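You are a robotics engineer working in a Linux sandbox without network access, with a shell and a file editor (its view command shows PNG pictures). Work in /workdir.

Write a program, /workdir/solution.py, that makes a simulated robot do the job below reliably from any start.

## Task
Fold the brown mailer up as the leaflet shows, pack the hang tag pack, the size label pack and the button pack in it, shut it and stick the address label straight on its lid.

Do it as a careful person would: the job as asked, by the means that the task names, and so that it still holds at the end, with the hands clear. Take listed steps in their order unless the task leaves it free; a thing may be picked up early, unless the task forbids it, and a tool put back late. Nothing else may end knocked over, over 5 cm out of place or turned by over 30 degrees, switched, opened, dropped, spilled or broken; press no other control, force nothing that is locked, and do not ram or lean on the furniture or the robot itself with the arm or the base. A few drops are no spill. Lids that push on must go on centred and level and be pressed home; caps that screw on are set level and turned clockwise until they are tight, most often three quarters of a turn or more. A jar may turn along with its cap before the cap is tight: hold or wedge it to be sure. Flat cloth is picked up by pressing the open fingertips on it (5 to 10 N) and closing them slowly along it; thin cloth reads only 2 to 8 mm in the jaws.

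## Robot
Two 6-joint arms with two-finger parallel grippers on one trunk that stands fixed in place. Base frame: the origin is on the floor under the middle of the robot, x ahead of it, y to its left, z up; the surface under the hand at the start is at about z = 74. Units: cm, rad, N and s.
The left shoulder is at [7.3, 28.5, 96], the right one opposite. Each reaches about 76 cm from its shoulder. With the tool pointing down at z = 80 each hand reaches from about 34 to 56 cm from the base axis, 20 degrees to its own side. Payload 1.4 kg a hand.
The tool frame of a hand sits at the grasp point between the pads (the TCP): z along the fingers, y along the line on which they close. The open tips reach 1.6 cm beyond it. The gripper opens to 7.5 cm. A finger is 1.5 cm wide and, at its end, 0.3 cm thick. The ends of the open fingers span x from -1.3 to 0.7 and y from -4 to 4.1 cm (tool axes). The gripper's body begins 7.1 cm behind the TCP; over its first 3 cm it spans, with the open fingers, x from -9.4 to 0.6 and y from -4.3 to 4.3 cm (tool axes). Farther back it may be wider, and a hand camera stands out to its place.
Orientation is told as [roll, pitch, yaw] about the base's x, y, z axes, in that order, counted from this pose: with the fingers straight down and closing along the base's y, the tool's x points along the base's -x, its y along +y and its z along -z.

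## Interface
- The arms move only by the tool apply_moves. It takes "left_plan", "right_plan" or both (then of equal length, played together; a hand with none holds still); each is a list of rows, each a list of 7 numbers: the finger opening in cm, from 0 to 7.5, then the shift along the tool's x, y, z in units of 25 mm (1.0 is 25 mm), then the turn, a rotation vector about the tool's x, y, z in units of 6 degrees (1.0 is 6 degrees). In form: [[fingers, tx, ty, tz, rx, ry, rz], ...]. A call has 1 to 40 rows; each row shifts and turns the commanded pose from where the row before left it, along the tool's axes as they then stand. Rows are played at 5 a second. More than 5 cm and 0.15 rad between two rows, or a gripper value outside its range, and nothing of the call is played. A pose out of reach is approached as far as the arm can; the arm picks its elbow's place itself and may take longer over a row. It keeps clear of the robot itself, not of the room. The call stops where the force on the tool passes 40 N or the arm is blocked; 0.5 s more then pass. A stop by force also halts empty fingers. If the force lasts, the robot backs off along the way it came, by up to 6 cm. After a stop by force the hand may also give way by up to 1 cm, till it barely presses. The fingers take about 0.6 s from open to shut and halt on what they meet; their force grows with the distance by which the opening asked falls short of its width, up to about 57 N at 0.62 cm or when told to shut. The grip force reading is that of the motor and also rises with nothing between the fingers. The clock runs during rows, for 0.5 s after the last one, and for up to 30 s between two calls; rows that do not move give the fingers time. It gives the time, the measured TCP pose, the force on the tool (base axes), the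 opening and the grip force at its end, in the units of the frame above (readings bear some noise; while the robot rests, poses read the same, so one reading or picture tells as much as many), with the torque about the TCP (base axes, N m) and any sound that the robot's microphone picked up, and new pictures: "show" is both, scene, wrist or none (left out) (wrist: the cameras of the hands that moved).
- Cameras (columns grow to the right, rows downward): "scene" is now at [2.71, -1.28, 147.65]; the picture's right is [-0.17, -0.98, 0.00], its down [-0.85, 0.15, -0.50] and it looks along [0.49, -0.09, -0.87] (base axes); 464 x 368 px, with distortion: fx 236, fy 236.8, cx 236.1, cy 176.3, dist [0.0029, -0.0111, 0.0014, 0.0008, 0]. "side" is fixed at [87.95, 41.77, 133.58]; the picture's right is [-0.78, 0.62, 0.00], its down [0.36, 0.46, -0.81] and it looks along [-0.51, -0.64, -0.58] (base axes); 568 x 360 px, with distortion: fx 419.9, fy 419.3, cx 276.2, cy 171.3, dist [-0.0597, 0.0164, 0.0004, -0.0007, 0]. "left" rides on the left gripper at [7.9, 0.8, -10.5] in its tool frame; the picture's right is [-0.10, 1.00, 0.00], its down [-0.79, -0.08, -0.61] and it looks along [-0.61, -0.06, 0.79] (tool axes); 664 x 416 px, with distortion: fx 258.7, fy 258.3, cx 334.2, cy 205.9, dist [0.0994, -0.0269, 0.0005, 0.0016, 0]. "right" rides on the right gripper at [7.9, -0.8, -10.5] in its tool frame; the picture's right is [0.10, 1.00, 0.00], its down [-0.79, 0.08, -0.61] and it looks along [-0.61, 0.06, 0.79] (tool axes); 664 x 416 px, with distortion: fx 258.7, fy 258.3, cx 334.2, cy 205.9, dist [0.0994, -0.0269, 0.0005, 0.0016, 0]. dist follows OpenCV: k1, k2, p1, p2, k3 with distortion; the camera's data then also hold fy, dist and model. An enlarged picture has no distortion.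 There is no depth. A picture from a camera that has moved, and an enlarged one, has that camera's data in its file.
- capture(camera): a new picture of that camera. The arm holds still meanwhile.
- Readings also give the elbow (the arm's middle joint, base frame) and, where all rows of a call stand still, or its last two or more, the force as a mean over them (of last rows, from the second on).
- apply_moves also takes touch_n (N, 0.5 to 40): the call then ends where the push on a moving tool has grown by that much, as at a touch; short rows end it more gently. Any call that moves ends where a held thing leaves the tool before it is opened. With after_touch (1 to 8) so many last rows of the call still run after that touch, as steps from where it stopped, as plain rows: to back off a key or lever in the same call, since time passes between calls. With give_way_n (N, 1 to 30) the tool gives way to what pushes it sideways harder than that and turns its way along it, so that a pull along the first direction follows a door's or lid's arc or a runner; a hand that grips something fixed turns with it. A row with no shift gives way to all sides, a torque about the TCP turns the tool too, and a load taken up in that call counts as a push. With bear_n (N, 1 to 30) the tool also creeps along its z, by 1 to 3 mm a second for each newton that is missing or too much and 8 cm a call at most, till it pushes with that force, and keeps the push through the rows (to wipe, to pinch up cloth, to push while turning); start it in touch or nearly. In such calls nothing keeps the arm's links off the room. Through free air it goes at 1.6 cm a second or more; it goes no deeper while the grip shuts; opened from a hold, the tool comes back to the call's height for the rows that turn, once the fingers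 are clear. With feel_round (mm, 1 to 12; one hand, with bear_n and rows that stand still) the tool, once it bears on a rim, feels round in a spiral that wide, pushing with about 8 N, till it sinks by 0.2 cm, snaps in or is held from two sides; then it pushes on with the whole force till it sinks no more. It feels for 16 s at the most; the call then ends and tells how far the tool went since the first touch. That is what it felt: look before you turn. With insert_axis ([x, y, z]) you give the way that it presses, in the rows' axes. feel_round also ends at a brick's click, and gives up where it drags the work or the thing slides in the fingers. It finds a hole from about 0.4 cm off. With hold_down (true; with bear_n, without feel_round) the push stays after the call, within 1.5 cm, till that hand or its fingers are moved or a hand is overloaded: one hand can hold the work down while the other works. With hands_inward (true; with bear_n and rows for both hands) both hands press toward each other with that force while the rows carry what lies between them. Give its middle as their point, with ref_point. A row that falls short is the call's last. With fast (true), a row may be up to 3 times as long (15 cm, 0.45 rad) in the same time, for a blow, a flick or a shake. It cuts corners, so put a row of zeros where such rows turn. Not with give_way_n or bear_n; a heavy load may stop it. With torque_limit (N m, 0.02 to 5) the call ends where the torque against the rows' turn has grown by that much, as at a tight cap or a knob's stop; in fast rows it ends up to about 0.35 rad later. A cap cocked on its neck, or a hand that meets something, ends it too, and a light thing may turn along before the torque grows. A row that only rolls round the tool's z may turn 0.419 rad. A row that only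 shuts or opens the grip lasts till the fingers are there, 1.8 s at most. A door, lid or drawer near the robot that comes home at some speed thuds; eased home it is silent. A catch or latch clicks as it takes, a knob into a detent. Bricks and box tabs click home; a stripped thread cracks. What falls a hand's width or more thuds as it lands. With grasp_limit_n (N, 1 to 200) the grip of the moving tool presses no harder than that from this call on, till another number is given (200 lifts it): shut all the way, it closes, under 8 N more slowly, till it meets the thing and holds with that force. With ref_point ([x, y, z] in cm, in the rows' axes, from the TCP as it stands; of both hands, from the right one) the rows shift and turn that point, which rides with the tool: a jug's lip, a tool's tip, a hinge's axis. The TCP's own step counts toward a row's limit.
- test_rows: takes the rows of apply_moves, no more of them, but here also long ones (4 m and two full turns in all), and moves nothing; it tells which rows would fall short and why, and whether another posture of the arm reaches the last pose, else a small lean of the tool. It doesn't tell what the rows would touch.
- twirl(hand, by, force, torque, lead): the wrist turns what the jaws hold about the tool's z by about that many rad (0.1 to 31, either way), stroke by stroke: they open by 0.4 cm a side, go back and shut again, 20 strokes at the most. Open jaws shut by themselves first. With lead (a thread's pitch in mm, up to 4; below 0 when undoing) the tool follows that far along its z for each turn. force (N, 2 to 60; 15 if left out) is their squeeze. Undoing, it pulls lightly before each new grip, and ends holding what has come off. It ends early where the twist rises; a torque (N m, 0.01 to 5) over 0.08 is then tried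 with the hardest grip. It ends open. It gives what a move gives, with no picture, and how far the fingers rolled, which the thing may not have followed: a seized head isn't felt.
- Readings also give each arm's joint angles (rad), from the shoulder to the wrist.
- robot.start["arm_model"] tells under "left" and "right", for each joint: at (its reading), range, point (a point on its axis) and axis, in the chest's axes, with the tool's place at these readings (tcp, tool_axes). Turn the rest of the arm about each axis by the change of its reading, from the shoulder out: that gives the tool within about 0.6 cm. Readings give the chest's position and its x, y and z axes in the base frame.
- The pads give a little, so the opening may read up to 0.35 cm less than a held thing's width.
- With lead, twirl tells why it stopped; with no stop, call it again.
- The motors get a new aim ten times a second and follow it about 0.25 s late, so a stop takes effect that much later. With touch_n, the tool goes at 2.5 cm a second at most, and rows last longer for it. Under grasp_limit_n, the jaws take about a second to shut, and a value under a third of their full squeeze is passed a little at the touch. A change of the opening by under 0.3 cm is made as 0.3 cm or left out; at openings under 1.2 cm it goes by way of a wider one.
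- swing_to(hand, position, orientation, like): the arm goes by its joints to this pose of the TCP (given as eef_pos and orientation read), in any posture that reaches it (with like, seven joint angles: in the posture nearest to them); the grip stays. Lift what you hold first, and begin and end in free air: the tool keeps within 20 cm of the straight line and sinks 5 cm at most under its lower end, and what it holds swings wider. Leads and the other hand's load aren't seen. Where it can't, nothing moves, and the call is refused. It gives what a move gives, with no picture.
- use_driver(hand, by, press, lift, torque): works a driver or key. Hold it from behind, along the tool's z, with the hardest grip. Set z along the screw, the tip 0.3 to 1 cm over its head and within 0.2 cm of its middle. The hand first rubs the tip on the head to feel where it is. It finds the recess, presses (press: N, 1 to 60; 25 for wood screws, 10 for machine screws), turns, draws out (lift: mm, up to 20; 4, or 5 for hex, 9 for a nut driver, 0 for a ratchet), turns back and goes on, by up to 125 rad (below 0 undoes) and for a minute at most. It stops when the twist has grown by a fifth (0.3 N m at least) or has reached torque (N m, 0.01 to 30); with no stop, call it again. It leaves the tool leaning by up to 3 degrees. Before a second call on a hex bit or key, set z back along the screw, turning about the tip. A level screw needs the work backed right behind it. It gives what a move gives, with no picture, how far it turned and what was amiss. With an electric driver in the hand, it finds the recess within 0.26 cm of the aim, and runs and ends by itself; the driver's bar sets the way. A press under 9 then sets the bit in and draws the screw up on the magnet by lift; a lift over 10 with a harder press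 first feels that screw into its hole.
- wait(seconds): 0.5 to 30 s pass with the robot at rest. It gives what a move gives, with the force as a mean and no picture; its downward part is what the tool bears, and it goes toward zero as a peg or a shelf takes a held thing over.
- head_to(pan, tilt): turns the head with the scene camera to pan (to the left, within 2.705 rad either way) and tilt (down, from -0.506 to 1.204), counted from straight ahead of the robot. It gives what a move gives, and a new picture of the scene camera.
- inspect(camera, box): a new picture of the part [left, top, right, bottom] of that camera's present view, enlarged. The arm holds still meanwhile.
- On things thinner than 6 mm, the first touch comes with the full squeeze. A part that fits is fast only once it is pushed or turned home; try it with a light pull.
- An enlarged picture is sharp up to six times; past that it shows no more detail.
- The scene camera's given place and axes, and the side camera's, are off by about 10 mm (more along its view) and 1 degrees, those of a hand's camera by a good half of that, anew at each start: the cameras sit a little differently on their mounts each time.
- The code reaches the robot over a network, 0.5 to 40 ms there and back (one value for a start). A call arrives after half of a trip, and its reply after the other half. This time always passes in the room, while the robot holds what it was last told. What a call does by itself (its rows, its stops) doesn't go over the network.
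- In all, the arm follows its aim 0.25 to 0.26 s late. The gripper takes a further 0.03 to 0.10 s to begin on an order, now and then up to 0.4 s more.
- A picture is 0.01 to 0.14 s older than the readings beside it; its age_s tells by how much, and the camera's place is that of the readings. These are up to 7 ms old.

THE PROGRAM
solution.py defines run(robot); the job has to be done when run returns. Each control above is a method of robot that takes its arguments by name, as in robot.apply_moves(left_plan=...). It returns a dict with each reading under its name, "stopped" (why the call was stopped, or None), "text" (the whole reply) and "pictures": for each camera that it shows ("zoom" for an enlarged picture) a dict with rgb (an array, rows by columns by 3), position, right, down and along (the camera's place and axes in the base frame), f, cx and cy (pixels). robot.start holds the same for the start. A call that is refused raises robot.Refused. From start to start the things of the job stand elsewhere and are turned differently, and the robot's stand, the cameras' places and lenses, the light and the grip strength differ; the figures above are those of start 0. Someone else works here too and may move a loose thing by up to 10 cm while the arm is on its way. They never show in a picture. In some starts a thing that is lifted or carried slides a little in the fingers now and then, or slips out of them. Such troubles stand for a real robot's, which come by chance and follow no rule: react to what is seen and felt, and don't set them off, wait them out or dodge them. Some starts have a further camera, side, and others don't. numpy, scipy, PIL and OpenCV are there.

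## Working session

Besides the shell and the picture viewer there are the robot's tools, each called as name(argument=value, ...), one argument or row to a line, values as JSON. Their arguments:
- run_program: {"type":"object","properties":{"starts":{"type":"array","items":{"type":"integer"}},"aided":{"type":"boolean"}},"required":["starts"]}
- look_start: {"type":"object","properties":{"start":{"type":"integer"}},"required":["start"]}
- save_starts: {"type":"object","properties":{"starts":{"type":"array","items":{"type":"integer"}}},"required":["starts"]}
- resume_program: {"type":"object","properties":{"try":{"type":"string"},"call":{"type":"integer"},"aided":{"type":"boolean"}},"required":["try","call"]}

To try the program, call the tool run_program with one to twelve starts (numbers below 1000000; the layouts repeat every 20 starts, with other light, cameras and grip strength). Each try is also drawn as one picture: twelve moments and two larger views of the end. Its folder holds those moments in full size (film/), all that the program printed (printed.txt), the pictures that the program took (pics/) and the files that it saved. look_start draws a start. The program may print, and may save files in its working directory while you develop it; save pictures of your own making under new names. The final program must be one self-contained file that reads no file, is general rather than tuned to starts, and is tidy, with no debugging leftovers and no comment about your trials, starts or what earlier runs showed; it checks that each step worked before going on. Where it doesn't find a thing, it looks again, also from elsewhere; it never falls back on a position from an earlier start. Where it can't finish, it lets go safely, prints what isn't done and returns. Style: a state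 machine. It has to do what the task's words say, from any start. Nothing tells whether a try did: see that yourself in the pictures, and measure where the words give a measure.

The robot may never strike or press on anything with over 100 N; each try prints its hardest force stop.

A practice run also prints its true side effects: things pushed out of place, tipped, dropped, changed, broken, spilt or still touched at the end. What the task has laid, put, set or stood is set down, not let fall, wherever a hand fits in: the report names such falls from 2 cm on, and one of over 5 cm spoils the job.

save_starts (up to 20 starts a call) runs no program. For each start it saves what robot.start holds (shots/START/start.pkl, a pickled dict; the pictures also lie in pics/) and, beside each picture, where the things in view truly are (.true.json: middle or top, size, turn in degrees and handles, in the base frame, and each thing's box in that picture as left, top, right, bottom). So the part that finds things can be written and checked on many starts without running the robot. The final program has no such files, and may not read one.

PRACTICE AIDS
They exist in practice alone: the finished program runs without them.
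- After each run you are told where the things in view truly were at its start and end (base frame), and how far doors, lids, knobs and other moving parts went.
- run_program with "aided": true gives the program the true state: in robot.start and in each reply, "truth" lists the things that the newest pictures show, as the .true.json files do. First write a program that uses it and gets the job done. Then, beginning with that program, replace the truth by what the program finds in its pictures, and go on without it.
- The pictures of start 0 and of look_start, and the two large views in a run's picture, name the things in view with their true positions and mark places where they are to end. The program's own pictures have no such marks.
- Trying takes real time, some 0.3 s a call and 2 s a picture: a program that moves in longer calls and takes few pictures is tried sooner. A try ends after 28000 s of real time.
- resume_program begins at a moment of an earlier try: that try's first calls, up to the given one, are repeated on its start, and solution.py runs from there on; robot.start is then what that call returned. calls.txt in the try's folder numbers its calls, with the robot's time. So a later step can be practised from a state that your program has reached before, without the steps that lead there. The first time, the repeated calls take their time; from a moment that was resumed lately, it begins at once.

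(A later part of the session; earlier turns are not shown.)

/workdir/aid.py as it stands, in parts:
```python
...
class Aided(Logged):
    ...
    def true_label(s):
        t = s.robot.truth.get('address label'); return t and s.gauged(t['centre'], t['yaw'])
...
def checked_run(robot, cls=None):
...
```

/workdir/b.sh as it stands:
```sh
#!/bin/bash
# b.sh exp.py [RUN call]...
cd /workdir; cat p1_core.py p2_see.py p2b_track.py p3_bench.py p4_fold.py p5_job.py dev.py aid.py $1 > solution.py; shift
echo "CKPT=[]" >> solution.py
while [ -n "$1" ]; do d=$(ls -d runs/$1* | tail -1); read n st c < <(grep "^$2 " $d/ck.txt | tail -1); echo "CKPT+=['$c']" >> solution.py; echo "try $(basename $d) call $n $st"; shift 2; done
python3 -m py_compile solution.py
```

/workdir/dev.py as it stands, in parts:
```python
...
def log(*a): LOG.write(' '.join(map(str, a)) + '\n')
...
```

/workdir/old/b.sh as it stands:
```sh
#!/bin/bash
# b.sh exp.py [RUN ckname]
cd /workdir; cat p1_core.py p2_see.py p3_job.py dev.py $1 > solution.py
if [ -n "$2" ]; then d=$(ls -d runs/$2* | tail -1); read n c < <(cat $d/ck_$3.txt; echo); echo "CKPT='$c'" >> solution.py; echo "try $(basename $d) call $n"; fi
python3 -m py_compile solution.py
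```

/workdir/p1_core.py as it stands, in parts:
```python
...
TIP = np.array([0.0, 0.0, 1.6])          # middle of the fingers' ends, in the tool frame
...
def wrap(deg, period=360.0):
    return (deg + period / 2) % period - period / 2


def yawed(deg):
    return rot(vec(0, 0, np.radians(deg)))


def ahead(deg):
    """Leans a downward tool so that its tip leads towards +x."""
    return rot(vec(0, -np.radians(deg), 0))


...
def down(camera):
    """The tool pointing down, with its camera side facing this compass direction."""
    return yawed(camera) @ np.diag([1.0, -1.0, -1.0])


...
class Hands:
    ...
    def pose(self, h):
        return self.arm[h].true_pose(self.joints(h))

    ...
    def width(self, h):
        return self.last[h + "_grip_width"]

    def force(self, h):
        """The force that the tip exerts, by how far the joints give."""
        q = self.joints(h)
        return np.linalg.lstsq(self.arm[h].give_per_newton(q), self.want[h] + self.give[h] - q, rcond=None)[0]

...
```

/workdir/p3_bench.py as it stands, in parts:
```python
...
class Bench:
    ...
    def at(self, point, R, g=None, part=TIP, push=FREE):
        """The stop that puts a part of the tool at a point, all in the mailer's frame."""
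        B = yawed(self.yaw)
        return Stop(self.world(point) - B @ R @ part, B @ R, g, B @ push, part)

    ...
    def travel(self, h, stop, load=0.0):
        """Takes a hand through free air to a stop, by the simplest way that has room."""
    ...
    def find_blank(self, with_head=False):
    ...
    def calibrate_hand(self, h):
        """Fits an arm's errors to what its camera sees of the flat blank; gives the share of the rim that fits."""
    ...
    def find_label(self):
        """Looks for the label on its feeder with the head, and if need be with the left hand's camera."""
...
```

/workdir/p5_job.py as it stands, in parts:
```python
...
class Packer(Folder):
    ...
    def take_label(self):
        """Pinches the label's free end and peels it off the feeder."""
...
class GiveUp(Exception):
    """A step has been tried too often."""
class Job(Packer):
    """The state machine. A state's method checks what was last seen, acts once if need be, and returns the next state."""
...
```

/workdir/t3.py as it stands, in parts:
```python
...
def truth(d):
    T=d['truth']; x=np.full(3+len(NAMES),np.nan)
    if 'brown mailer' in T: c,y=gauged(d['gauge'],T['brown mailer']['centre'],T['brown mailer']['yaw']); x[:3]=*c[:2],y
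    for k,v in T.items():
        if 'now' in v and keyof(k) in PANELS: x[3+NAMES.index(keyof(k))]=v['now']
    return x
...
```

View /workdir/v/m.png

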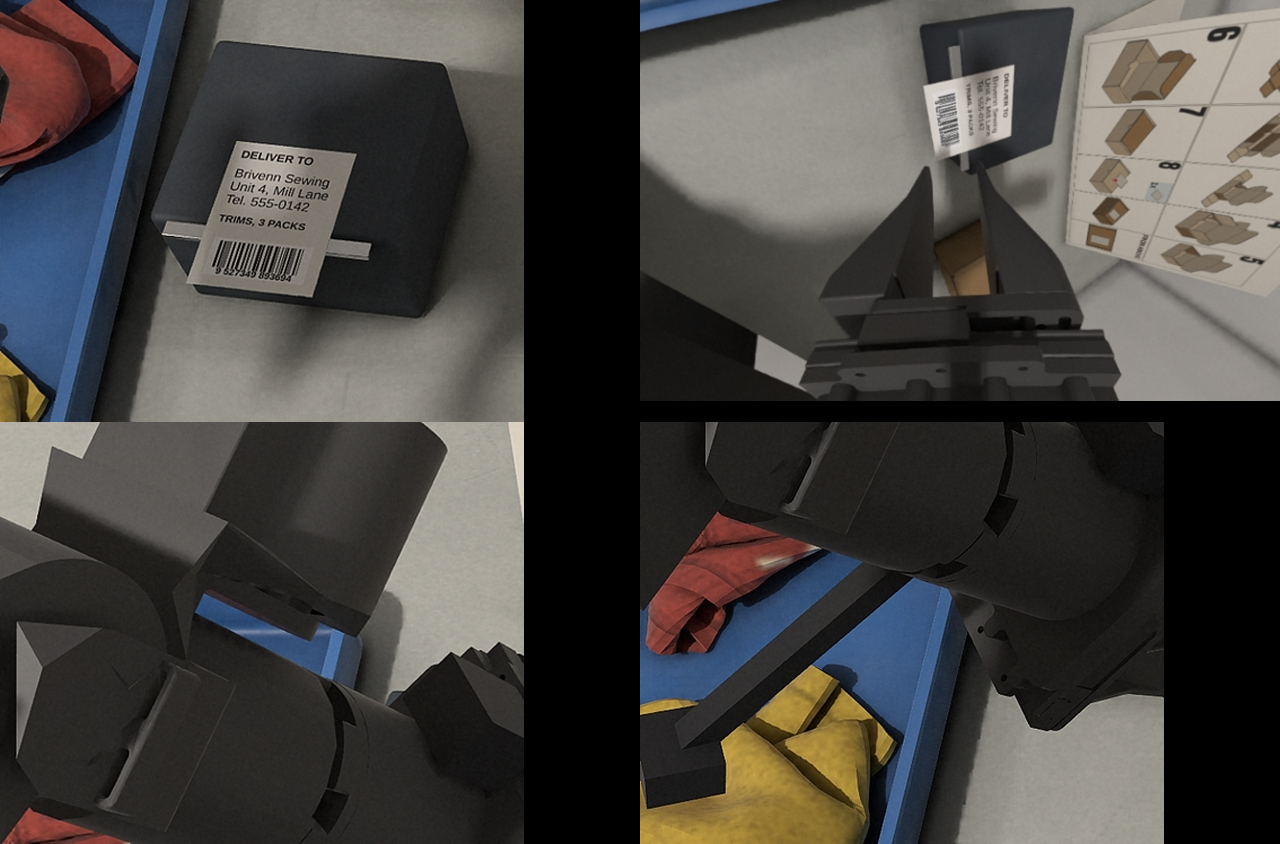

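```bash
cd /workdir && cat > x_label.py <<'E'
TESTROWS = 0
class X(Checked):
    def do_calibrate(s):
        s.calibrate_hand('left'); s.find_blank(); s.find_label(); s.take_label()
        s.travel('left', s.at((-2, 0, 14), ahead(60) @ down(90), 0), load=6); s.see('carried')
        raise GiveUp('exp')
    def move(s, h, stops, **how):
        who = sys._getframe(1).f_code.co_name
        if who == 'take_label' and 'left' in s.held:
            for stop in stops: Job.move(s, h, stop, **how); s.see('lift')
            return
        r = Job.move(s, h, stops, **how)
        if who == 'take_label': s.see('pinch')
        return r
    def see(s, tag):
        s.robot.truth.clear()
        for c in ('left', 'side', 'scene'):
            try: s.robot.capture(camera=c)
            except s.robot.Refused: continue
            if 'address label' in s.robot.truth: break
        t = s.true_label(); c, a = s.label; p, R = s.hands.pose('left'); tip = p + R @ TIP; B = yawed(a)
        log('  L', tag, 'tip', ((tip - c) @ B).round(2), 'label', t and (((t[0] - c) @ B).round(2), 'd %.2f' % np.linalg.norm(t[0] - tip), 'turn %.0f' % wrap(t[1] - a), s.robot.truth['address label']['tilt']), 'g', s.hands.width('left'), 'gf', s.hands.last['left_grasp_force'], 'f', (s.hands.force('left') @ B).round(0))
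    def free_hands(s): pass
def run(robot): checked_run(robot, X)
E
./b.sh x_label.py
```

```text
(no output)
```

run_program(
  starts=[163,143,138,179,171,152,160,167],
  aided=true,
)

```text
start 163: the program ran to its end; ended at 71 s after 65 calls; force stops 0; side effects: address is still touched; picture: runs/133_start163/film.png
truly, at the start (base frame, cm): brown mailer middle [34.1, -11.2, 74.1], turned -82.0 degrees; hang tag pack middle [38.6, -40.7, 74.8], turned 157.0 degrees; brown mailer inside top [34.5, -11.2, 74.3], turned -82.0 degrees; size label pack middle [51.0, -29.2, 74.8], turned -43.0 degrees; button pack middle [22.4, -32.6, 74.8], turned -121.0 degrees; address label middle [43.8, 24.6, 81.5], turned -97.0 degrees; brown mailer left front ear middle [24.0, -1.5, 74.1], turned to -0.0 degrees (shut 90.0, open 0.0); brown mailer left outer wall middle [32.4, 0.7, 74.1], turned to -0.0 degrees (shut 90.0, open 0.0); brown mailer left wall top middle [32.0, 4.1, 74.1], turned to 0.0 degrees (shut 90.0, open 0.0); brown mailer right inner wall middle [36.6, -29.9, 74.1], turned to 0.0 degrees (shut 90.0, open 0.0); brown mailer left inner wall middle [31.5, 7.5, 74.1], turned to 0.0 degrees (shut 90.0, open 0.0); brown mailer right wall top middle [36.2, -26.5, 74.1], turned to 0.0 degrees (shut 90.0, open 0.0); brown mailer front wall middle [25.4, -12.4, 74.1], turned to 0.0 degrees (shut 90.0, open 0.0); brown mailer left back ear middle [41.2, 0.9, 74.1], turned to 0.0 degrees (shut 90.0, open 0.0); brown mailer right outer wall middle [35.7, -23.1, 74.1], turned to -0.0 degrees (shut 90.0, open 0.0); brown mailer right front ear middle [27.0, -23.3, 74.1], turned to -0.0 degrees (shut 90.0, open 0.0)
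truly, at the end (base frame, cm): brown mailer middle [34.1, -11.2, 74.1], turned -82.0 degrees; hang tag pack middle [38.6, -40.7, 74.8], turned 157.0 degrees; brown mailer inside top [34.5, -11.2, 74.3], turned -82.0 degrees; size label pack middle [51.0, -29.2, 74.8], turned -43.0 degrees; button pack middle [22.4, -32.6, 74.8], turned -121.0 degrees; address label middle [34.7, -10.8, 85.9], turned -80.0 degrees; brown mailer front wall middle [25.4, -12.4, 74.1], turned to 0.0 degrees (shut 90.0, open 0.0); brown mailer left front ear middle [24.0, -1.5, 74.1], turned to -0.0 degrees (shut 90.0, open 0.0); brown mailer right front ear middle [27.0, -23.3, 74.1], turned to -0.0 degrees (shut 90.0, open 0.0); brown mailer back wall middle [42.8, -10.0, 74.1], turned to -0.0 degrees (shut 90.0, open 0.0); brown mailer left outer wall middle [32.4, 0.7, 74.1], turned to -0.0 degrees (shut 90.0, open 0.0); brown mailer right outer wall middle [35.7, -23.1, 74.1], turned to -0.0 degrees (shut 90.0, open 0.0); brown mailer left wall top middle [32.0, 4.1, 74.1], turned to 0.0 degrees (shut 90.0, open 0.0); brown mailer right wall top middle [36.2, -26.5, 74.1], turned to 0.0 degrees (shut 90.0, open 0.0); brown mailer left back ear middle [41.2, 0.9, 74.1], turned to 0.0 degrees (shut 90.0, open 0.0); brown mailer right back ear middle [44.1, -20.9, 74.1], turned to 0.0 degrees (shut 90.0, open 0.0)
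truly, parts that move: brown mailer left front ear turns from 90 (shut) to 0 (open) degrees: -0 at the start, -0 to -0 on the way, -0 at the end; brown mailer left outer wall turns from 90 (shut) to 0 (open) degrees: -0 at the start, -0 to -0 on the way, -0 at the end; brown mailer left wall top turns from 90 (shut) to 0 (open) degrees: 0 at the start, 0 to 0 on the way, 0 at the end; brown mailer right inner wall turns from 90 (shut) to 0 (open) degrees: 0 at the start, 0 to 0 on the way, 0 at the end; brown mailer left inner wall turns from 90 (shut) to 0 (open) degrees: 0 at the start, 0 to 0 on the way, 0 at the end; brown mailer right wall top turns from 90 (shut) to 0 (open) degrees: 0 at the start, 0 to 0 on the way, 0 at the end; brown mailer front wall turns from 90 (shut) to 0 (open) degrees: 0 at the start, 0 to 0 on the way, 0 at the end; brown mailer left back ear turns from 90 (shut) to 0 (open) degrees: 0 at the start, 0 to 0 on the way, 0 at the end

start 143: the program ran to its end; ended at 71 s after 65 calls; force stops 0; side effects: address is still touched; picture: runs/133_start143/film.png
truly, at the start (base frame, cm): brown mailer middle [34.1, -11.2, 74.1], turned -82.0 degrees; hang tag pack middle [38.6, -40.7, 74.8], turned 157.0 degrees; brown mailer inside top [34.5, -11.2, 74.3], turned -82.0 degrees; size label pack middle [51.0, -29.2, 74.8], turned -43.0 degrees; button pack middle [22.4, -32.6, 74.8], turned -121.0 degrees; address label middle [43.8, 24.6, 81.5], turned -97.0 degrees; brown mailer left front ear middle [24.0, -1.5, 74.1], turned to -0.0 degrees (shut 90.0, open 0.0); brown mailer left outer wall middle [32.4, 0.7, 74.1], turned to -0.0 degrees (shut 90.0, open 0.0); brown mailer left wall top middle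 [32.0, 4.1, 74.1], turned to 0.0 degrees (shut 90.0, open 0.0); brown mailer left inner wall middle [31.5, 7.5, 74.1], turned to 0.0 degrees (shut 90.0, open 0.0); brown mailer front wall middle [25.4, -12.4, 74.1], turned to 0.0 degrees (shut 90.0, open 0.0); brown mailer right front ear middle [27.0, -23.3, 74.1], turned to -0.0 degrees (shut 90.0, open 0.0); brown mailer left back ear middle [41.2, 0.9, 74.1], turned to 0.0 degrees (shut 90.0, open 0.0); brown mailer right wall top middle [36.2, -26.5, 74.1], turned to 0.0 degrees (shut 90.0, open 0.0); brown mailer right outer wall middle [35.7, -23.1, 74.1], turned to -0.0 degrees (shut 90.0, open 0.0); brown mailer right inner wall middle [36.6, -29.9, 74.1], turned to 0.0 degrees (shut 90.0, open 0.0)
truly, at the end (base frame, cm): brown mailer middle [34.1, -11.2, 74.1], turned -82.0 degrees; hang tag pack middle [38.6, -40.7, 74.8], turned 157.0 degrees; brown mailer inside top [34.5, -11.2, 74.3], turned -82.0 degrees; size label pack middle [51.0, -29.2, 74.8], turned -43.0 degrees; button pack middle [22.4, -32.6, 74.8], turned -121.0 degrees; address label middle [34.7, -11.2, 86.1], turned -82.0 degrees; brown mailer front wall middle [25.4, -12.4, 74.1], turned to 0.0 degrees (shut 90.0, open 0.0); brown mailer right front ear middle [27.0, -23.3, 74.1], turned to -0.0 degrees (shut 90.0, open 0.0); brown mailer left front ear middle [24.0, -1.5, 74.1], turned to -0.0 degrees (shut 90.0, open 0.0); brown mailer back wall middle [42.8, -10.0, 74.1], turned to -0.0 degrees (shut 90.0, open 0.0); brown mailer right outer wall middle [35.7, -23.1, 74.1], turned to -0.0 degrees (shut 90.0, open 0.0); brown mailer left outer wall middle [32.4, 0.7, 74.1], turned to -0.0 degrees (shut 90.0, open 0.0); brown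 mailer right wall top middle [36.2, -26.5, 74.1], turned to 0.0 degrees (shut 90.0, open 0.0); brown mailer left wall top middle [32.0, 4.1, 74.1], turned to 0.0 degrees (shut 90.0, open 0.0); brown mailer right back ear middle [44.1, -20.9, 74.1], turned to 0.0 degrees (shut 90.0, open 0.0); brown mailer left back ear middle [41.2, 0.9, 74.1], turned to 0.0 degrees (shut 90.0, open 0.0)
truly, parts that move: brown mailer left front ear turns from 90 (shut) to 0 (open) degrees: -0 at the start, -0 to -0 on the way, -0 at the end; brown mailer left outer wall turns from 90 (shut) to 0 (open) degrees: -0 at the start, -0 to -0 on the way, -0 at the end; brown mailer left wall top turns from 90 (shut) to 0 (open) degrees: 0 at the start, 0 to 0 on the way, 0 at the end; brown mailer left inner wall turns from 90 (shut) to 0 (open) degrees: 0 at the start, 0 to 0 on the way, 0 at the end; brown mailer front wall turns from 90 (shut) to 0 (open) degrees: 0 at the start, 0 to 0 on the way, 0 at the end; brown mailer right front ear turns from 90 (shut) to 0 (open) degrees: -0 at the start, -0 to -0 on the way, -0 at the end; brown mailer left back ear turns from 90 (shut) to 0 (open) degrees: 0 at the start, 0 to 0 on the way, 0 at the end; brown mailer right wall top turns from 90 (shut) to 0 (open) degrees: 0 at the start, 0 to 0 on the way, 0 at the end

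start 138: the program ran to its end; ended at 70 s after 65 calls; force stops 0; side effects: address is still touched; picture: runs/133_start138/film.png
truly, at the start (base frame, cm): brown mailer middle [33.7, 3.9, 74.1], turned -97.0 degrees; hang tag pack middle [46.3, -34.6, 74.8], turned 18.0 degrees; brown mailer inside top [34.1, 3.8, 74.3], turned -97.0 degrees; size label pack middle [53.3, -19.7, 74.8], turned -31.0 degrees; button pack middle [35.5, -38.2, 74.8], turned -109.0 degrees; address label middle [50.9, 26.5, 81.5], turned -91.0 degrees; brown mailer left outer wall middle [35.1, 15.8, 74.1], turned to -0.0 degrees (shut 90.0, open 0.0); brown mailer front wall middle [25.0, 4.9, 74.1], turned to 0.0 degrees (shut 90.0, open 0.0); brown mailer left front ear middle [26.4, 15.8, 74.1], turned to -0.0 degrees (shut 90.0, open 0.0); brown mailer left wall top middle [35.6, 19.2, 74.1], turned to 0.0 degrees (shut 90.0, open 0.0); brown mailer back wall middle [42.4, 2.8, 74.1], turned to -0.0 degrees (shut 90.0, open 0.0); brown mailer right inner wall middle [31.3, -14.9, 74.1], turned to 0.0 degrees (shut 90.0, open 0.0); brown mailer left back ear middle [43.6, 13.7, 74.1], turned to 0.0 degrees (shut 90.0, open 0.0); brown mailer right wall top middle [31.7, -11.5, 74.1], turned to 0.0 degrees (shut 90.0, open 0.0); brown mailer left inner wall middle [36.0, 22.6, 74.1], turned to 0.0 degrees (shut 90.0, open 0.0); brown mailer right outer wall middle [32.2, -8.0, 74.1], turned to -0.0 degrees (shut 90.0, open 0.0)
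truly, at the end (base frame, cm): brown mailer middle [33.7, 3.9, 74.1], turned -97.0 degrees; hang tag pack middle [46.3, -34.6, 74.8], turned 18.0 degrees; brown mailer inside top [34.1, 3.8, 74.3], turned -97.0 degrees; size label pack middle [53.3, -19.7, 74.8], turned -31.0 degrees; button pack middle [35.5, -38.2, 74.8], turned -109.0 degrees; address label middle [34.6, 3.8, 86.1], turned -97.0 degrees; brown mailer front wall middle [25.0, 4.9, 74.1], turned to 0.0 degrees (shut 90.0, open 0.0); brown mailer right front ear middle [23.7, -6.0, 74.1], turned to -0.0 degrees (shut 90.0, open 0.0); brown mailer left front ear middle [26.4, 15.8, 74.1], turned to -0.0 degrees (shut 90.0, open 0.0); brown mailer back wall middle [42.4, 2.8, 74.1], turned to -0.0 degrees (shut 90.0, open 0.0); brown mailer right outer wall middle [32.2, -8.0, 74.1], turned to -0.0 degrees (shut 90.0, open 0.0); brown mailer left outer wall middle [35.1, 15.8, 74.1], turned to -0.0 degrees (shut 90.0, open 0.0); brown mailer right wall top middle [31.7, -11.5, 74.1], turned to 0.0 degrees (shut 90.0, open 0.0); brown mailer left wall top middle [35.6, 19.2, 74.1], turned to 0.0 degrees (shut 90.0, open 0.0); brown mailer right back ear middle [40.9, -8.1, 74.1], turned to 0.0 degrees (shut 90.0, open 0.0); brown mailer left back ear middle [43.6, 13.7, 74.1], turned to 0.0 degrees (shut 90.0, open 0.0)
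truly, parts that move: brown mailer left outer wall turns from 90 (shut) to 0 (open) degrees: -0 at the start, -0 to -0 on the way, -0 at the end; brown mailer front wall turns from 90 (shut) to 0 (open) degrees: 0 at the start, 0 to 0 on the way, 0 at the end; brown mailer left front ear turns from 90 (shut) to 0 (open) degrees: -0 at the start, -0 to -0 on the way, -0 at the end; brown mailer left wall top turns from 90 (shut) to 0 (open) degrees: 0 at the start, 0 to 0 on the way, 0 at the end; brown mailer back wall turns from 90 (shut) to 0 (open) degrees: -0 at the start, -0 to -0 on the way, -0 at the end; brown mailer right inner wall turns from 90 (shut) to 0 (open) degrees: 0 at the start, 0 to 0 on the way, 0 at the end; brown mailer left back ear turns from 90 (shut) to 0 (open) degrees: 0 at the start, 0 to 0 on the way, 0 at the end; brown mailer right wall top turns from 90 (shut) to 0 (open) degrees: 0 at the start, 0 to 0 on the way, 0 at the end

start 179: the program ran to its end; ended at 69 s after 65 calls; force stops 0; side effects: address is still touched; picture: runs/133_start179/film.png
truly, at the start (base frame, cm): brown mailer middle [34.7, -0.9, 74.1], turned -70.0 degrees; hang tag pack middle [54.9, -34.7, 74.8], turned 83.0 degrees; brown mailer inside top [35.1, -0.8, 74.3], turned -70.0 degrees; size label pack middle [45.6, -31.8, 74.8], turned 4.0 degrees; button pack middle [55.1, -15.5, 74.8], turned 143.0 degrees; address label middle [49.0, 27.0, 81.5], turned -93.0 degrees; brown mailer left front ear middle [22.8, 6.5, 74.1], turned to -0.0 degrees (shut 90.0, open 0.0); brown mailer left outer wall middle [30.7, 10.4, 74.1], turned to -0.0 degrees (shut 90.0, open 0.0); brown mailer left wall top middle [29.5,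 13.7, 74.1], turned to 0.0 degrees (shut 90.0, open 0.0); brown mailer left inner wall middle [28.3, 16.9, 74.1], turned to 0.0 degrees (shut 90.0, open 0.0); brown mailer front wall middle [26.4, -3.9, 74.1], turned to 0.0 degrees (shut 90.0, open 0.0); brown mailer left back ear middle [39.2, 12.3, 74.1], turned to 0.0 degrees (shut 90.0, open 0.0); brown mailer right front ear middle [30.2, -14.2, 74.1], turned to -0.0 degrees (shut 90.0, open 0.0); brown mailer right inner wall middle [41.0, -18.8, 74.1], turned to 0.0 degrees (shut 90.0, open 0.0); brown mailer right wall top middle [39.9, -15.5, 74.1], turned to 0.0 degrees (shut 90.0, open 0.0); brown mailer right outer wall middle [38.7, -12.2, 74.1], turned to -0.0 degrees (shut 90.0, open 0.0)
truly, at the end (base frame, cm): brown mailer middle [34.7, -0.9, 74.1], turned -70.0 degrees; hang tag pack middle [54.9, -34.7, 74.8], turned 83.0 degrees; brown mailer inside top [35.1, -0.8, 74.3], turned -70.0 degrees; size label pack middle [45.6, -31.8, 74.8], turned 4.0 degrees; button pack middle [55.1, -15.5, 74.8], turned 143.0 degrees; address label middle [35.3, -0.8, 85.5], turned -71.0 degrees; brown mailer front wall middle [26.4, -3.9, 74.1], turned to 0.0 degrees (shut 90.0, open 0.0); brown mailer right front ear middle [30.2, -14.2, 74.1], turned to -0.0 degrees (shut 90.0, open 0.0); brown mailer left front ear middle [22.8, 6.5, 74.1], turned to -0.0 degrees (shut 90.0, open 0.0); brown mailer back wall middle [43.0, 2.0, 74.1], turned to -0.0 degrees (shut 90.0, open 0.0); brown mailer right outer wall middle [38.7, -12.2, 74.1], turned to -0.0 degrees (shut 90.0, open 0.0); brown mailer left outer wall middle [30.7, 10.4, 74.1], turned to -0.0 degrees (shut 90.0, open 0.0); brown mailer right wall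 top middle [39.9, -15.5, 74.1], turned to 0.0 degrees (shut 90.0, open 0.0); brown mailer left wall top middle [29.5, 13.7, 74.1], turned to 0.0 degrees (shut 90.0, open 0.0); brown mailer right back ear middle [46.5, -8.4, 74.1], turned to 0.0 degrees (shut 90.0, open 0.0); brown mailer left back ear middle [39.2, 12.3, 74.1], turned to 0.0 degrees (shut 90.0, open 0.0)
truly, parts that move: brown mailer left front ear turns from 90 (shut) to 0 (open) degrees: -0 at the start, -0 to -0 on the way, -0 at the end; brown mailer left outer wall turns from 90 (shut) to 0 (open) degrees: -0 at the start, -0 to -0 on the way, -0 at the end; brown mailer left wall top turns from 90 (shut) to 0 (open) degrees: 0 at the start, 0 to 0 on the way, 0 at the end; brown mailer left inner wall turns from 90 (shut) to 0 (open) degrees: 0 at the start, 0 to 0 on the way, 0 at the end; brown mailer front wall turns from 90 (shut) to 0 (open) degrees: 0 at the start, 0 to 0 on the way, 0 at the end; brown mailer left back ear turns from 90 (shut) to 0 (open) degrees: 0 at the start, 0 to 0 on the way, 0 at the end; brown mailer right front ear turns from 90 (shut) to 0 (open) degrees: -0 at the start, -0 to -0 on the way, -0 at the end; brown mailer right inner wall turns from 90 (shut) to 0 (open) degrees: 0 at the start, 0 to 0 on the way, 0 at the end

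start 171: the program ran to its end; ended at 867 s after 767 calls; force stops 0; side effects: address is still touched; picture: runs/133_start171/film.png
truly, at the start (base frame, cm): brown mailer middle [51.0, -2.3, 74.1], turned 30.0 degrees; hang tag pack middle [46.2, -30.6, 74.8], turned -24.0 degrees; brown mailer inside top [50.8, -2.0, 74.3], turned 30.0 degrees; size label pack middle [64.8, -24.6, 74.8], turned -66.0 degrees; button pack middle [31.5, -25.2, 74.8], turned 102.0 degrees; address label middle [58.3, 26.5, 81.5], turned -90.0 degrees; brown mailer left lid wing middle [33.5, 7.7, 74.1], turned to 0.0 degrees (shut 90.0, open 0.0); brown mailer lid middle [42.2, 12.7, 74.1], turned to -0.0 degrees (shut 90.0, open 0.0); brown mailer left back ear middle [37.1, -0.4, 74.1], turned to 0.0 degrees (shut 90.0, open 0.0); brown mailer tuck flap middle [38.0, 19.9, 74.1], turned to -0.0 degrees (shut 90.0, open 0.0); brown mailer back wall middle [46.5, 5.3, 74.1], turned to -0.0 degrees (shut 90.0, open 0.0); brown mailer left inner wall middle [34.7, -11.9, 74.1], turned to 0.0 degrees (shut 90.0, open 0.0); brown mailer left wall top middle [37.6, -10.1, 74.1], turned to 0.0 degrees (shut 90.0, open 0.0); brown mailer left outer wall middle [40.6, -8.4, 74.1], turned to -0.0 degrees (shut 90.0, open 0.0); brown mailer right lid wing middle [50.8, 17.9, 74.1], turned to 0.0 degrees (shut 90.0, open 0.0); brown mailer left front ear middle [45.9, -15.3, 74.1], turned to -0.0 degrees (shut 90.0, open 0.0)
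truly, at the end (base frame, cm): brown mailer middle [51.0, -2.3, 74.1], turned 30.0 degrees; hang tag pack middle [46.2, -30.6, 74.8], turned -24.0 degrees; brown mailer inside top [50.8, -2.0, 74.3], turned 30.0 degrees; size label pack middle [64.8, -24.6, 74.8], turned -66.0 degrees; button pack middle [31.5, -25.2, 74.8], turned 102.0 degrees; address label middle [29.2, 10.4, 90.9], turned -1.0 degrees; brown mailer left lid wing middle [33.5, 7.7, 74.1], turned to 0.0 degrees (shut 90.0, open 0.0); brown mailer tuck flap middle [38.0, 19.9, 74.1], turned to -0.0 degrees (shut 90.0, open 0.0); brown mailer lid middle [42.2, 12.7, 74.1], turned to 0.0 degrees (shut 90.0, open 0.0); brown mailer left back ear middle [37.1, -0.4, 74.1], turned to 0.0 degrees (shut 90.0, open 0.0); brown mailer back wall middle [46.5, 5.3, 74.1], turned to -0.0 degrees (shut 90.0, open 0.0); brown mailer right lid wing middle [50.8, 17.9, 74.1], turned to 0.0 degrees (shut 90.0, open 0.0); brown mailer left outer wall middle [40.6, -8.4, 74.1], turned to -0.0 degrees (shut 90.0, open 0.0); brown mailer left wall top middle [37.6, -10.1, 74.1], turned to 0.0 degrees (shut 90.0, open 0.0); brown mailer left inner wall middle [34.7, -11.9, 74.1], turned to 0.0 degrees (shut 90.0, open 0.0); brown mailer right back ear middle [56.1, 10.7, 74.1], turned to 0.0 degrees (shut 90.0, open 0.0)
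truly, parts that move: brown mailer left lid wing turns from 90 (shut) to 0 (open) degrees: 0 at the start, 0 to 0 on the way, 0 at the end; brown mailer lid turns from 90 (shut) to 0 (open) degrees: -0 at the start, -0 to -0 on the way, 0 at the end; brown mailer left back ear turns from 90 (shut) to 0 (open) degrees: 0 at the start, 0 to 0 on the way, 0 at the end; brown mailer tuck flap turns from 90 (shut) to 0 (open) degrees: -0 at the start, -0 to -0 on the way, -0 at the end; brown mailer back wall turns from 90 (shut) to 0 (open) degrees: -0 at the start, -0 to -0 on the way, -0 at the end; brown mailer left inner wall turns from 90 (shut) to 0 (open) degrees: 0 at the start, 0 to 0 on the way, 0 at the end; brown mailer left wall top turns from 90 (shut) to 0 (open) degrees: 0 at the start, 0 to 0 on the way, 0 at the end; brown mailer left outer wall turns from 90 (shut) to 0 (open) degrees: -0 at the start, -0 to -0 on the way, -0 at the end

start 152: the program ran to its end; ended at 67 s after 65 calls; force stops 0; side effects: address is still touched; picture: runs/133_start152/film.png
truly, at the start (base frame, cm): brown mailer middle [43.3, 2.2, 74.1], turned -95.0 degrees; hang tag pack middle [50.1, -26.3, 74.8], turned -69.0 degrees; brown mailer inside top [43.7, 2.2, 74.3], turned -95.0 degrees; size label pack middle [59.8, -18.9, 74.8], turned 42.0 degrees; button pack middle [30.1, -30.5, 74.8], turned -67.0 degrees; address label middle [50.5, 25.9, 81.5], turned -54.0 degrees; brown mailer front wall middle [34.5, 2.9, 74.1], turned to 0.0 degrees (shut 90.0, open 0.0); brown mailer left front ear middle [35.5, 13.9, 74.1], turned to -0.0 degrees (shut 90.0, open 0.0); brown mailer left outer wall middle [44.2, 14.2, 74.1], turned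 to -0.0 degrees (shut 90.0, open 0.0); brown mailer left wall top middle [44.5, 17.7, 74.1], turned to 0.0 degrees (shut 90.0, open 0.0); brown mailer right front ear middle [33.8, -8.0, 74.1], turned to -0.0 degrees (shut 90.0, open 0.0); brown mailer left inner wall middle [44.8, 21.1, 74.1], turned to 0.0 degrees (shut 90.0, open 0.0); brown mailer right outer wall middle [42.3, -9.7, 74.1], turned to -0.0 degrees (shut 90.0, open 0.0); brown mailer back wall middle [52.1, 1.5, 74.1], turned to -0.0 degrees (shut 90.0, open 0.0); brown mailer left back ear middle [52.8, 12.5, 74.1], turned to 0.0 degrees (shut 90.0, open 0.0); brown mailer right inner wall middle [41.8, -16.6, 74.1], turned to 0.0 degrees (shut 90.0, open 0.0)
truly, at the end (base frame, cm): brown mailer middle [43.3, 2.2, 74.1], turned -95.0 degrees; hang tag pack middle [50.1, -26.3, 74.8], turned -69.0 degrees; brown mailer inside top [43.7, 2.2, 74.3], turned -95.0 degrees; size label pack middle [59.8, -18.9, 74.8], turned 42.0 degrees; button pack middle [30.1, -30.5, 74.8], turned -67.0 degrees; address label middle [43.9, 1.9, 86.3], turned -95.0 degrees; brown mailer front wall middle [34.5, 2.9, 74.1], turned to 0.0 degrees (shut 90.0, open 0.0); brown mailer back wall middle [52.1, 1.5, 74.1], turned to -0.0 degrees (shut 90.0, open 0.0); brown mailer left front ear middle [35.5, 13.9, 74.1], turned to -0.0 degrees (shut 90.0, open 0.0); brown mailer right front ear middle [33.8, -8.0, 74.1], turned to -0.0 degrees (shut 90.0, open 0.0); brown mailer left outer wall middle [44.2, 14.2, 74.1], turned to -0.0 degrees (shut 90.0, open 0.0); brown mailer right outer wall middle [42.3, -9.7, 74.1], turned to -0.0 degrees (shut 90.0, open 0.0); brown mailer left wall top middle [44.5, 17.7,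 74.1], turned to 0.0 degrees (shut 90.0, open 0.0); brown mailer right wall top middle [42.0, -13.2, 74.1], turned to 0.0 degrees (shut 90.0, open 0.0); brown mailer left back ear middle [52.8, 12.5, 74.1], turned to 0.0 degrees (shut 90.0, open 0.0); brown mailer right back ear middle [51.0, -9.4, 74.1], turned to 0.0 degrees (shut 90.0, open 0.0)
truly, parts that move: brown mailer front wall turns from 90 (shut) to 0 (open) degrees: 0 at the start, 0 to 0 on the way, 0 at the end; brown mailer left front ear turns from 90 (shut) to 0 (open) degrees: -0 at the start, -0 to -0 on the way, -0 at the end; brown mailer left outer wall turns from 90 (shut) to 0 (open) degrees: -0 at the start, -0 to -0 on the way, -0 at the end; brown mailer left wall top turns from 90 (shut) to 0 (open) degrees: 0 at the start, 0 to 0 on the way, 0 at the end; brown mailer right front ear turns from 90 (shut) to 0 (open) degrees: -0 at the start, -0 to -0 on the way, -0 at the end; brown mailer left inner wall turns from 90 (shut) to 0 (open) degrees: 0 at the start, 0 to 0 on the way, 0 at the end; brown mailer right outer wall turns from 90 (shut) to 0 (open) degrees: -0 at the start, -0 to -0 on the way, -0 at the end; brown mailer back wall turns from 90 (shut) to 0 (open) degrees: -0 at the start, -0 to -0 on the way, -0 at the end

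start 160: the program ran to its end; ended at 70 s after 65 calls; force stops 0; side effects: address is still touched; picture: runs/133_start160/film.png
truly, at the start (base frame, cm): brown mailer middle [36.6, -10.0, 74.1], turned -100.0 degrees; hang tag pack middle [48.3, -44.8, 74.8], turned -17.0 degrees; brown mailer inside top [37.0, -10.1, 74.3], turned -100.0 degrees; size label pack middle [51.9, -33.3, 74.8], turned 96.0 degrees; button pack middle [41.6, -34.4, 74.8], turned -129.0 degrees; address label middle [55.2, 16.0, 81.5], turned -66.0 degrees; brown mailer left front ear middle [30.0, 2.4, 74.1], turned to -0.0 degrees (shut 90.0, open 0.0); brown mailer front wall middle [28.0, -8.4, 74.1], turned to 0.0 degrees (shut 90.0, open 0.0); brown mailer left outer wall middle [38.8, 1.8, 74.1], turned to -0.0 degrees (shut 90.0, open 0.0); brown mailer left wall top middle [39.4, 5.2, 74.1], turned to 0.0 degrees (shut 90.0, open 0.0); brown mailer left inner wall middle [40.0, 8.6, 74.1], turned to 0.0 degrees (shut 90.0, open 0.0); brown mailer right wall top middle [33.8, -25.2, 74.1], turned to 0.0 degrees (shut 90.0, open 0.0); brown mailer right inner wall middle [33.2, -28.6, 74.1], turned to 0.0 degrees (shut 90.0, open 0.0); brown mailer right outer wall middle [34.4, -21.8, 74.1], turned to -0.0 degrees (shut 90.0, open 0.0); brown mailer left back ear middle [47.1, -0.7, 74.1], turned to 0.0 degrees (shut 90.0, open 0.0); brown mailer right front ear middle [26.1, -19.3, 74.1], turned to -0.0 degrees (shut 90.0, open 0.0)
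truly, at the end (base frame, cm): brown mailer middle [36.6, -10.0, 74.1], turned -100.0 degrees; hang tag pack middle [48.3, -44.8, 74.8], turned -17.0 degrees; brown mailer inside top [37.0, -10.1, 74.3], turned -100.0 degrees; size label pack middle [51.9, -33.3, 74.8], turned 96.0 degrees; button pack middle [41.6, -34.4, 74.8], turned -129.0 degrees; address label middle [37.4, -10.3, 85.8], turned -101.0 degrees; brown mailer front wall middle [28.0, -8.4, 74.1], turned to 0.0 degrees (shut 90.0, open 0.0); brown mailer right front ear middle [26.1, -19.3, 74.1], turned to -0.0 degrees (shut 90.0, open 0.0); brown mailer left front ear middle [30.0, 2.4, 74.1], turned to -0.0 degrees (shut 90.0, open 0.0); brown mailer back wall middle [45.3, -11.6, 74.1], turned to -0.0 degrees (shut 90.0, open 0.0); brown mailer right outer wall middle [34.4, -21.8, 74.1], turned to -0.0 degrees (shut 90.0, open 0.0); brown mailer left outer wall middle [38.8, 1.8, 74.1], turned to -0.0 degrees (shut 90.0, open 0.0); brown mailer right wall top middle [33.8, -25.2, 74.1], turned to 0.0 degrees (shut 90.0, open 0.0); brown mailer left wall top middle [39.4, 5.2, 74.1], turned to 0.0 degrees (shut 90.0, open 0.0); brown mailer right back ear middle [43.1, -22.4, 74.1], turned to 0.0 degrees (shut 90.0, open 0.0); brown mailer left back ear middle [47.1, -0.7, 74.1], turned to 0.0 degrees (shut 90.0, open 0.0)
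truly, parts that move: brown mailer left front ear turns from 90 (shut) to 0 (open) degrees: -0 at the start, -0 to -0 on the way, -0 at the end; brown mailer front wall turns from 90 (shut) to 0 (open) degrees: 0 at the start, 0 to 0 on the way, 0 at the end; brown mailer left outer wall turns from 90 (shut) to 0 (open) degrees: -0 at the start, -0 to -0 on the way, -0 at the end; brown mailer left wall top turns from 90 (shut) to 0 (open) degrees: 0 at the start, 0 to 0 on the way, 0 at the end; brown mailer left inner wall turns from 90 (shut) to 0 (open) degrees: 0 at the start, 0 to 0 on the way, 0 at the end; brown mailer right wall top turns from 90 (shut) to 0 (open) degrees: 0 at the start, 0 to 0 on the way, 0 at the end; brown mailer right inner wall turns from 90 (shut) to 0 (open) degrees: 0 at the start, 0 to 0 on the way, 0 at the end; brown mailer right outer wall turns from 90 (shut) to 0 (open) degrees: -0 at the start, -0 to -0 on the way, -0 at the end

start 167: the program ran to its end; ended at 73 s after 65 calls; force stops 0; side effects: address is still touched; picture: runs/133_start167/film.png
truly, at the start (base frame, cm): brown mailer middle [44.1, 2.3, 74.1], turned -88.0 degrees; hang tag pack middle [51.4, -30.1, 74.8], turned -30.0 degrees; brown mailer inside top [44.5, 2.3, 74.3], turned -88.0 degrees; size label pack middle [59.5, -17.1, 74.8], turned -83.0 degrees; button pack middle [31.9, -20.0, 74.8], turned 162.0 degrees; address label middle [60.1, 31.6, 81.5], turned -116.0 degrees; brown mailer left front ear middle [35.1, 13.0, 74.1], turned to -0.0 degrees (shut 90.0, open 0.0); brown mailer front wall middle [35.3, 2.0, 74.1], turned to 0.0 degrees (shut 90.0, open 0.0); brown mailer left outer wall middle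 [43.7, 14.3, 74.1], turned to -0.0 degrees (shut 90.0, open 0.0); brown mailer left wall top middle [43.6, 17.8, 74.1], turned to 0.0 degrees (shut 90.0, open 0.0); brown mailer left inner wall middle [43.5, 21.2, 74.1], turned to 0.0 degrees (shut 90.0, open 0.0); brown mailer right front ear middle [35.7, -9.0, 74.1], turned to -0.0 degrees (shut 90.0, open 0.0); brown mailer right wall top middle [44.5, -13.2, 74.1], turned to 0.0 degrees (shut 90.0, open 0.0); brown mailer right outer wall middle [44.4, -9.7, 74.1], turned to -0.0 degrees (shut 90.0, open 0.0); brown mailer right inner wall middle [44.6, -16.6, 74.1], turned to 0.0 degrees (shut 90.0, open 0.0); brown mailer left back ear middle [52.4, 13.5, 74.1], turned to 0.0 degrees (shut 90.0, open 0.0)
truly, at the end (base frame, cm): brown mailer middle [44.1, 2.3, 74.1], turned -88.0 degrees; hang tag pack middle [51.4, -30.1, 74.8], turned -30.0 degrees; brown mailer inside top [44.5, 2.3, 74.3], turned -88.0 degrees; size label pack middle [59.5, -17.1, 74.8], turned -83.0 degrees; button pack middle [31.9, -20.0, 74.8], turned 162.0 degrees; address label middle [44.6, 1.8, 86.0], turned -89.0 degrees; brown mailer front wall middle [35.3, 2.0, 74.1], turned to 0.0 degrees (shut 90.0, open 0.0); brown mailer right front ear middle [35.7, -9.0, 74.1], turned to -0.0 degrees (shut 90.0, open 0.0); brown mailer left front ear middle [35.1, 13.0, 74.1], turned to -0.0 degrees (shut 90.0, open 0.0); brown mailer back wall middle [52.9, 2.5, 74.1], turned to -0.0 degrees (shut 90.0, open 0.0); brown mailer right outer wall middle [44.4, -9.7, 74.1], turned to -0.0 degrees (shut 90.0, open 0.0); brown mailer left outer wall middle [43.7, 14.3, 74.1], turned to -0.0 degrees (shut 90.0, open 0.0); brown mailer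 right wall top middle [44.5, -13.2, 74.1], turned to 0.0 degrees (shut 90.0, open 0.0); brown mailer left wall top middle [43.6, 17.8, 74.1], turned to 0.0 degrees (shut 90.0, open 0.0); brown mailer right back ear middle [53.1, -8.5, 74.1], turned to 0.0 degrees (shut 90.0, open 0.0); brown mailer left back ear middle [52.4, 13.5, 74.1], turned to 0.0 degrees (shut 90.0, open 0.0)
truly, parts that move: brown mailer left front ear turns from 90 (shut) to 0 (open) degrees: -0 at the start, -0 to -0 on the way, -0 at the end; brown mailer front wall turns from 90 (shut) to 0 (open) degrees: 0 at the start, 0 to 0 on the way, 0 at the end; brown mailer left outer wall turns from 90 (shut) to 0 (open) degrees: -0 at the start, -0 to -0 on the way, -0 at the end; brown mailer left wall top turns from 90 (shut) to 0 (open) degrees: 0 at the start, 0 to 0 on the way, 0 at the end; brown mailer left inner wall turns from 90 (shut) to 0 (open) degrees: 0 at the start, 0 to 0 on the way, 0 at the end; brown mailer right front ear turns from 90 (shut) to 0 (open) degrees: -0 at the start, -0 to -0 on the way, -0 at the end; brown mailer right wall top turns from 90 (shut) to 0 (open) degrees: 0 at the start, 0 to 0 on the way, 0 at the end; brown mailer right outer wall turns from 90 (shut) to 0 (open) degrees: -0 at the start, -0 to -0 on the way, -0 at the end
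```

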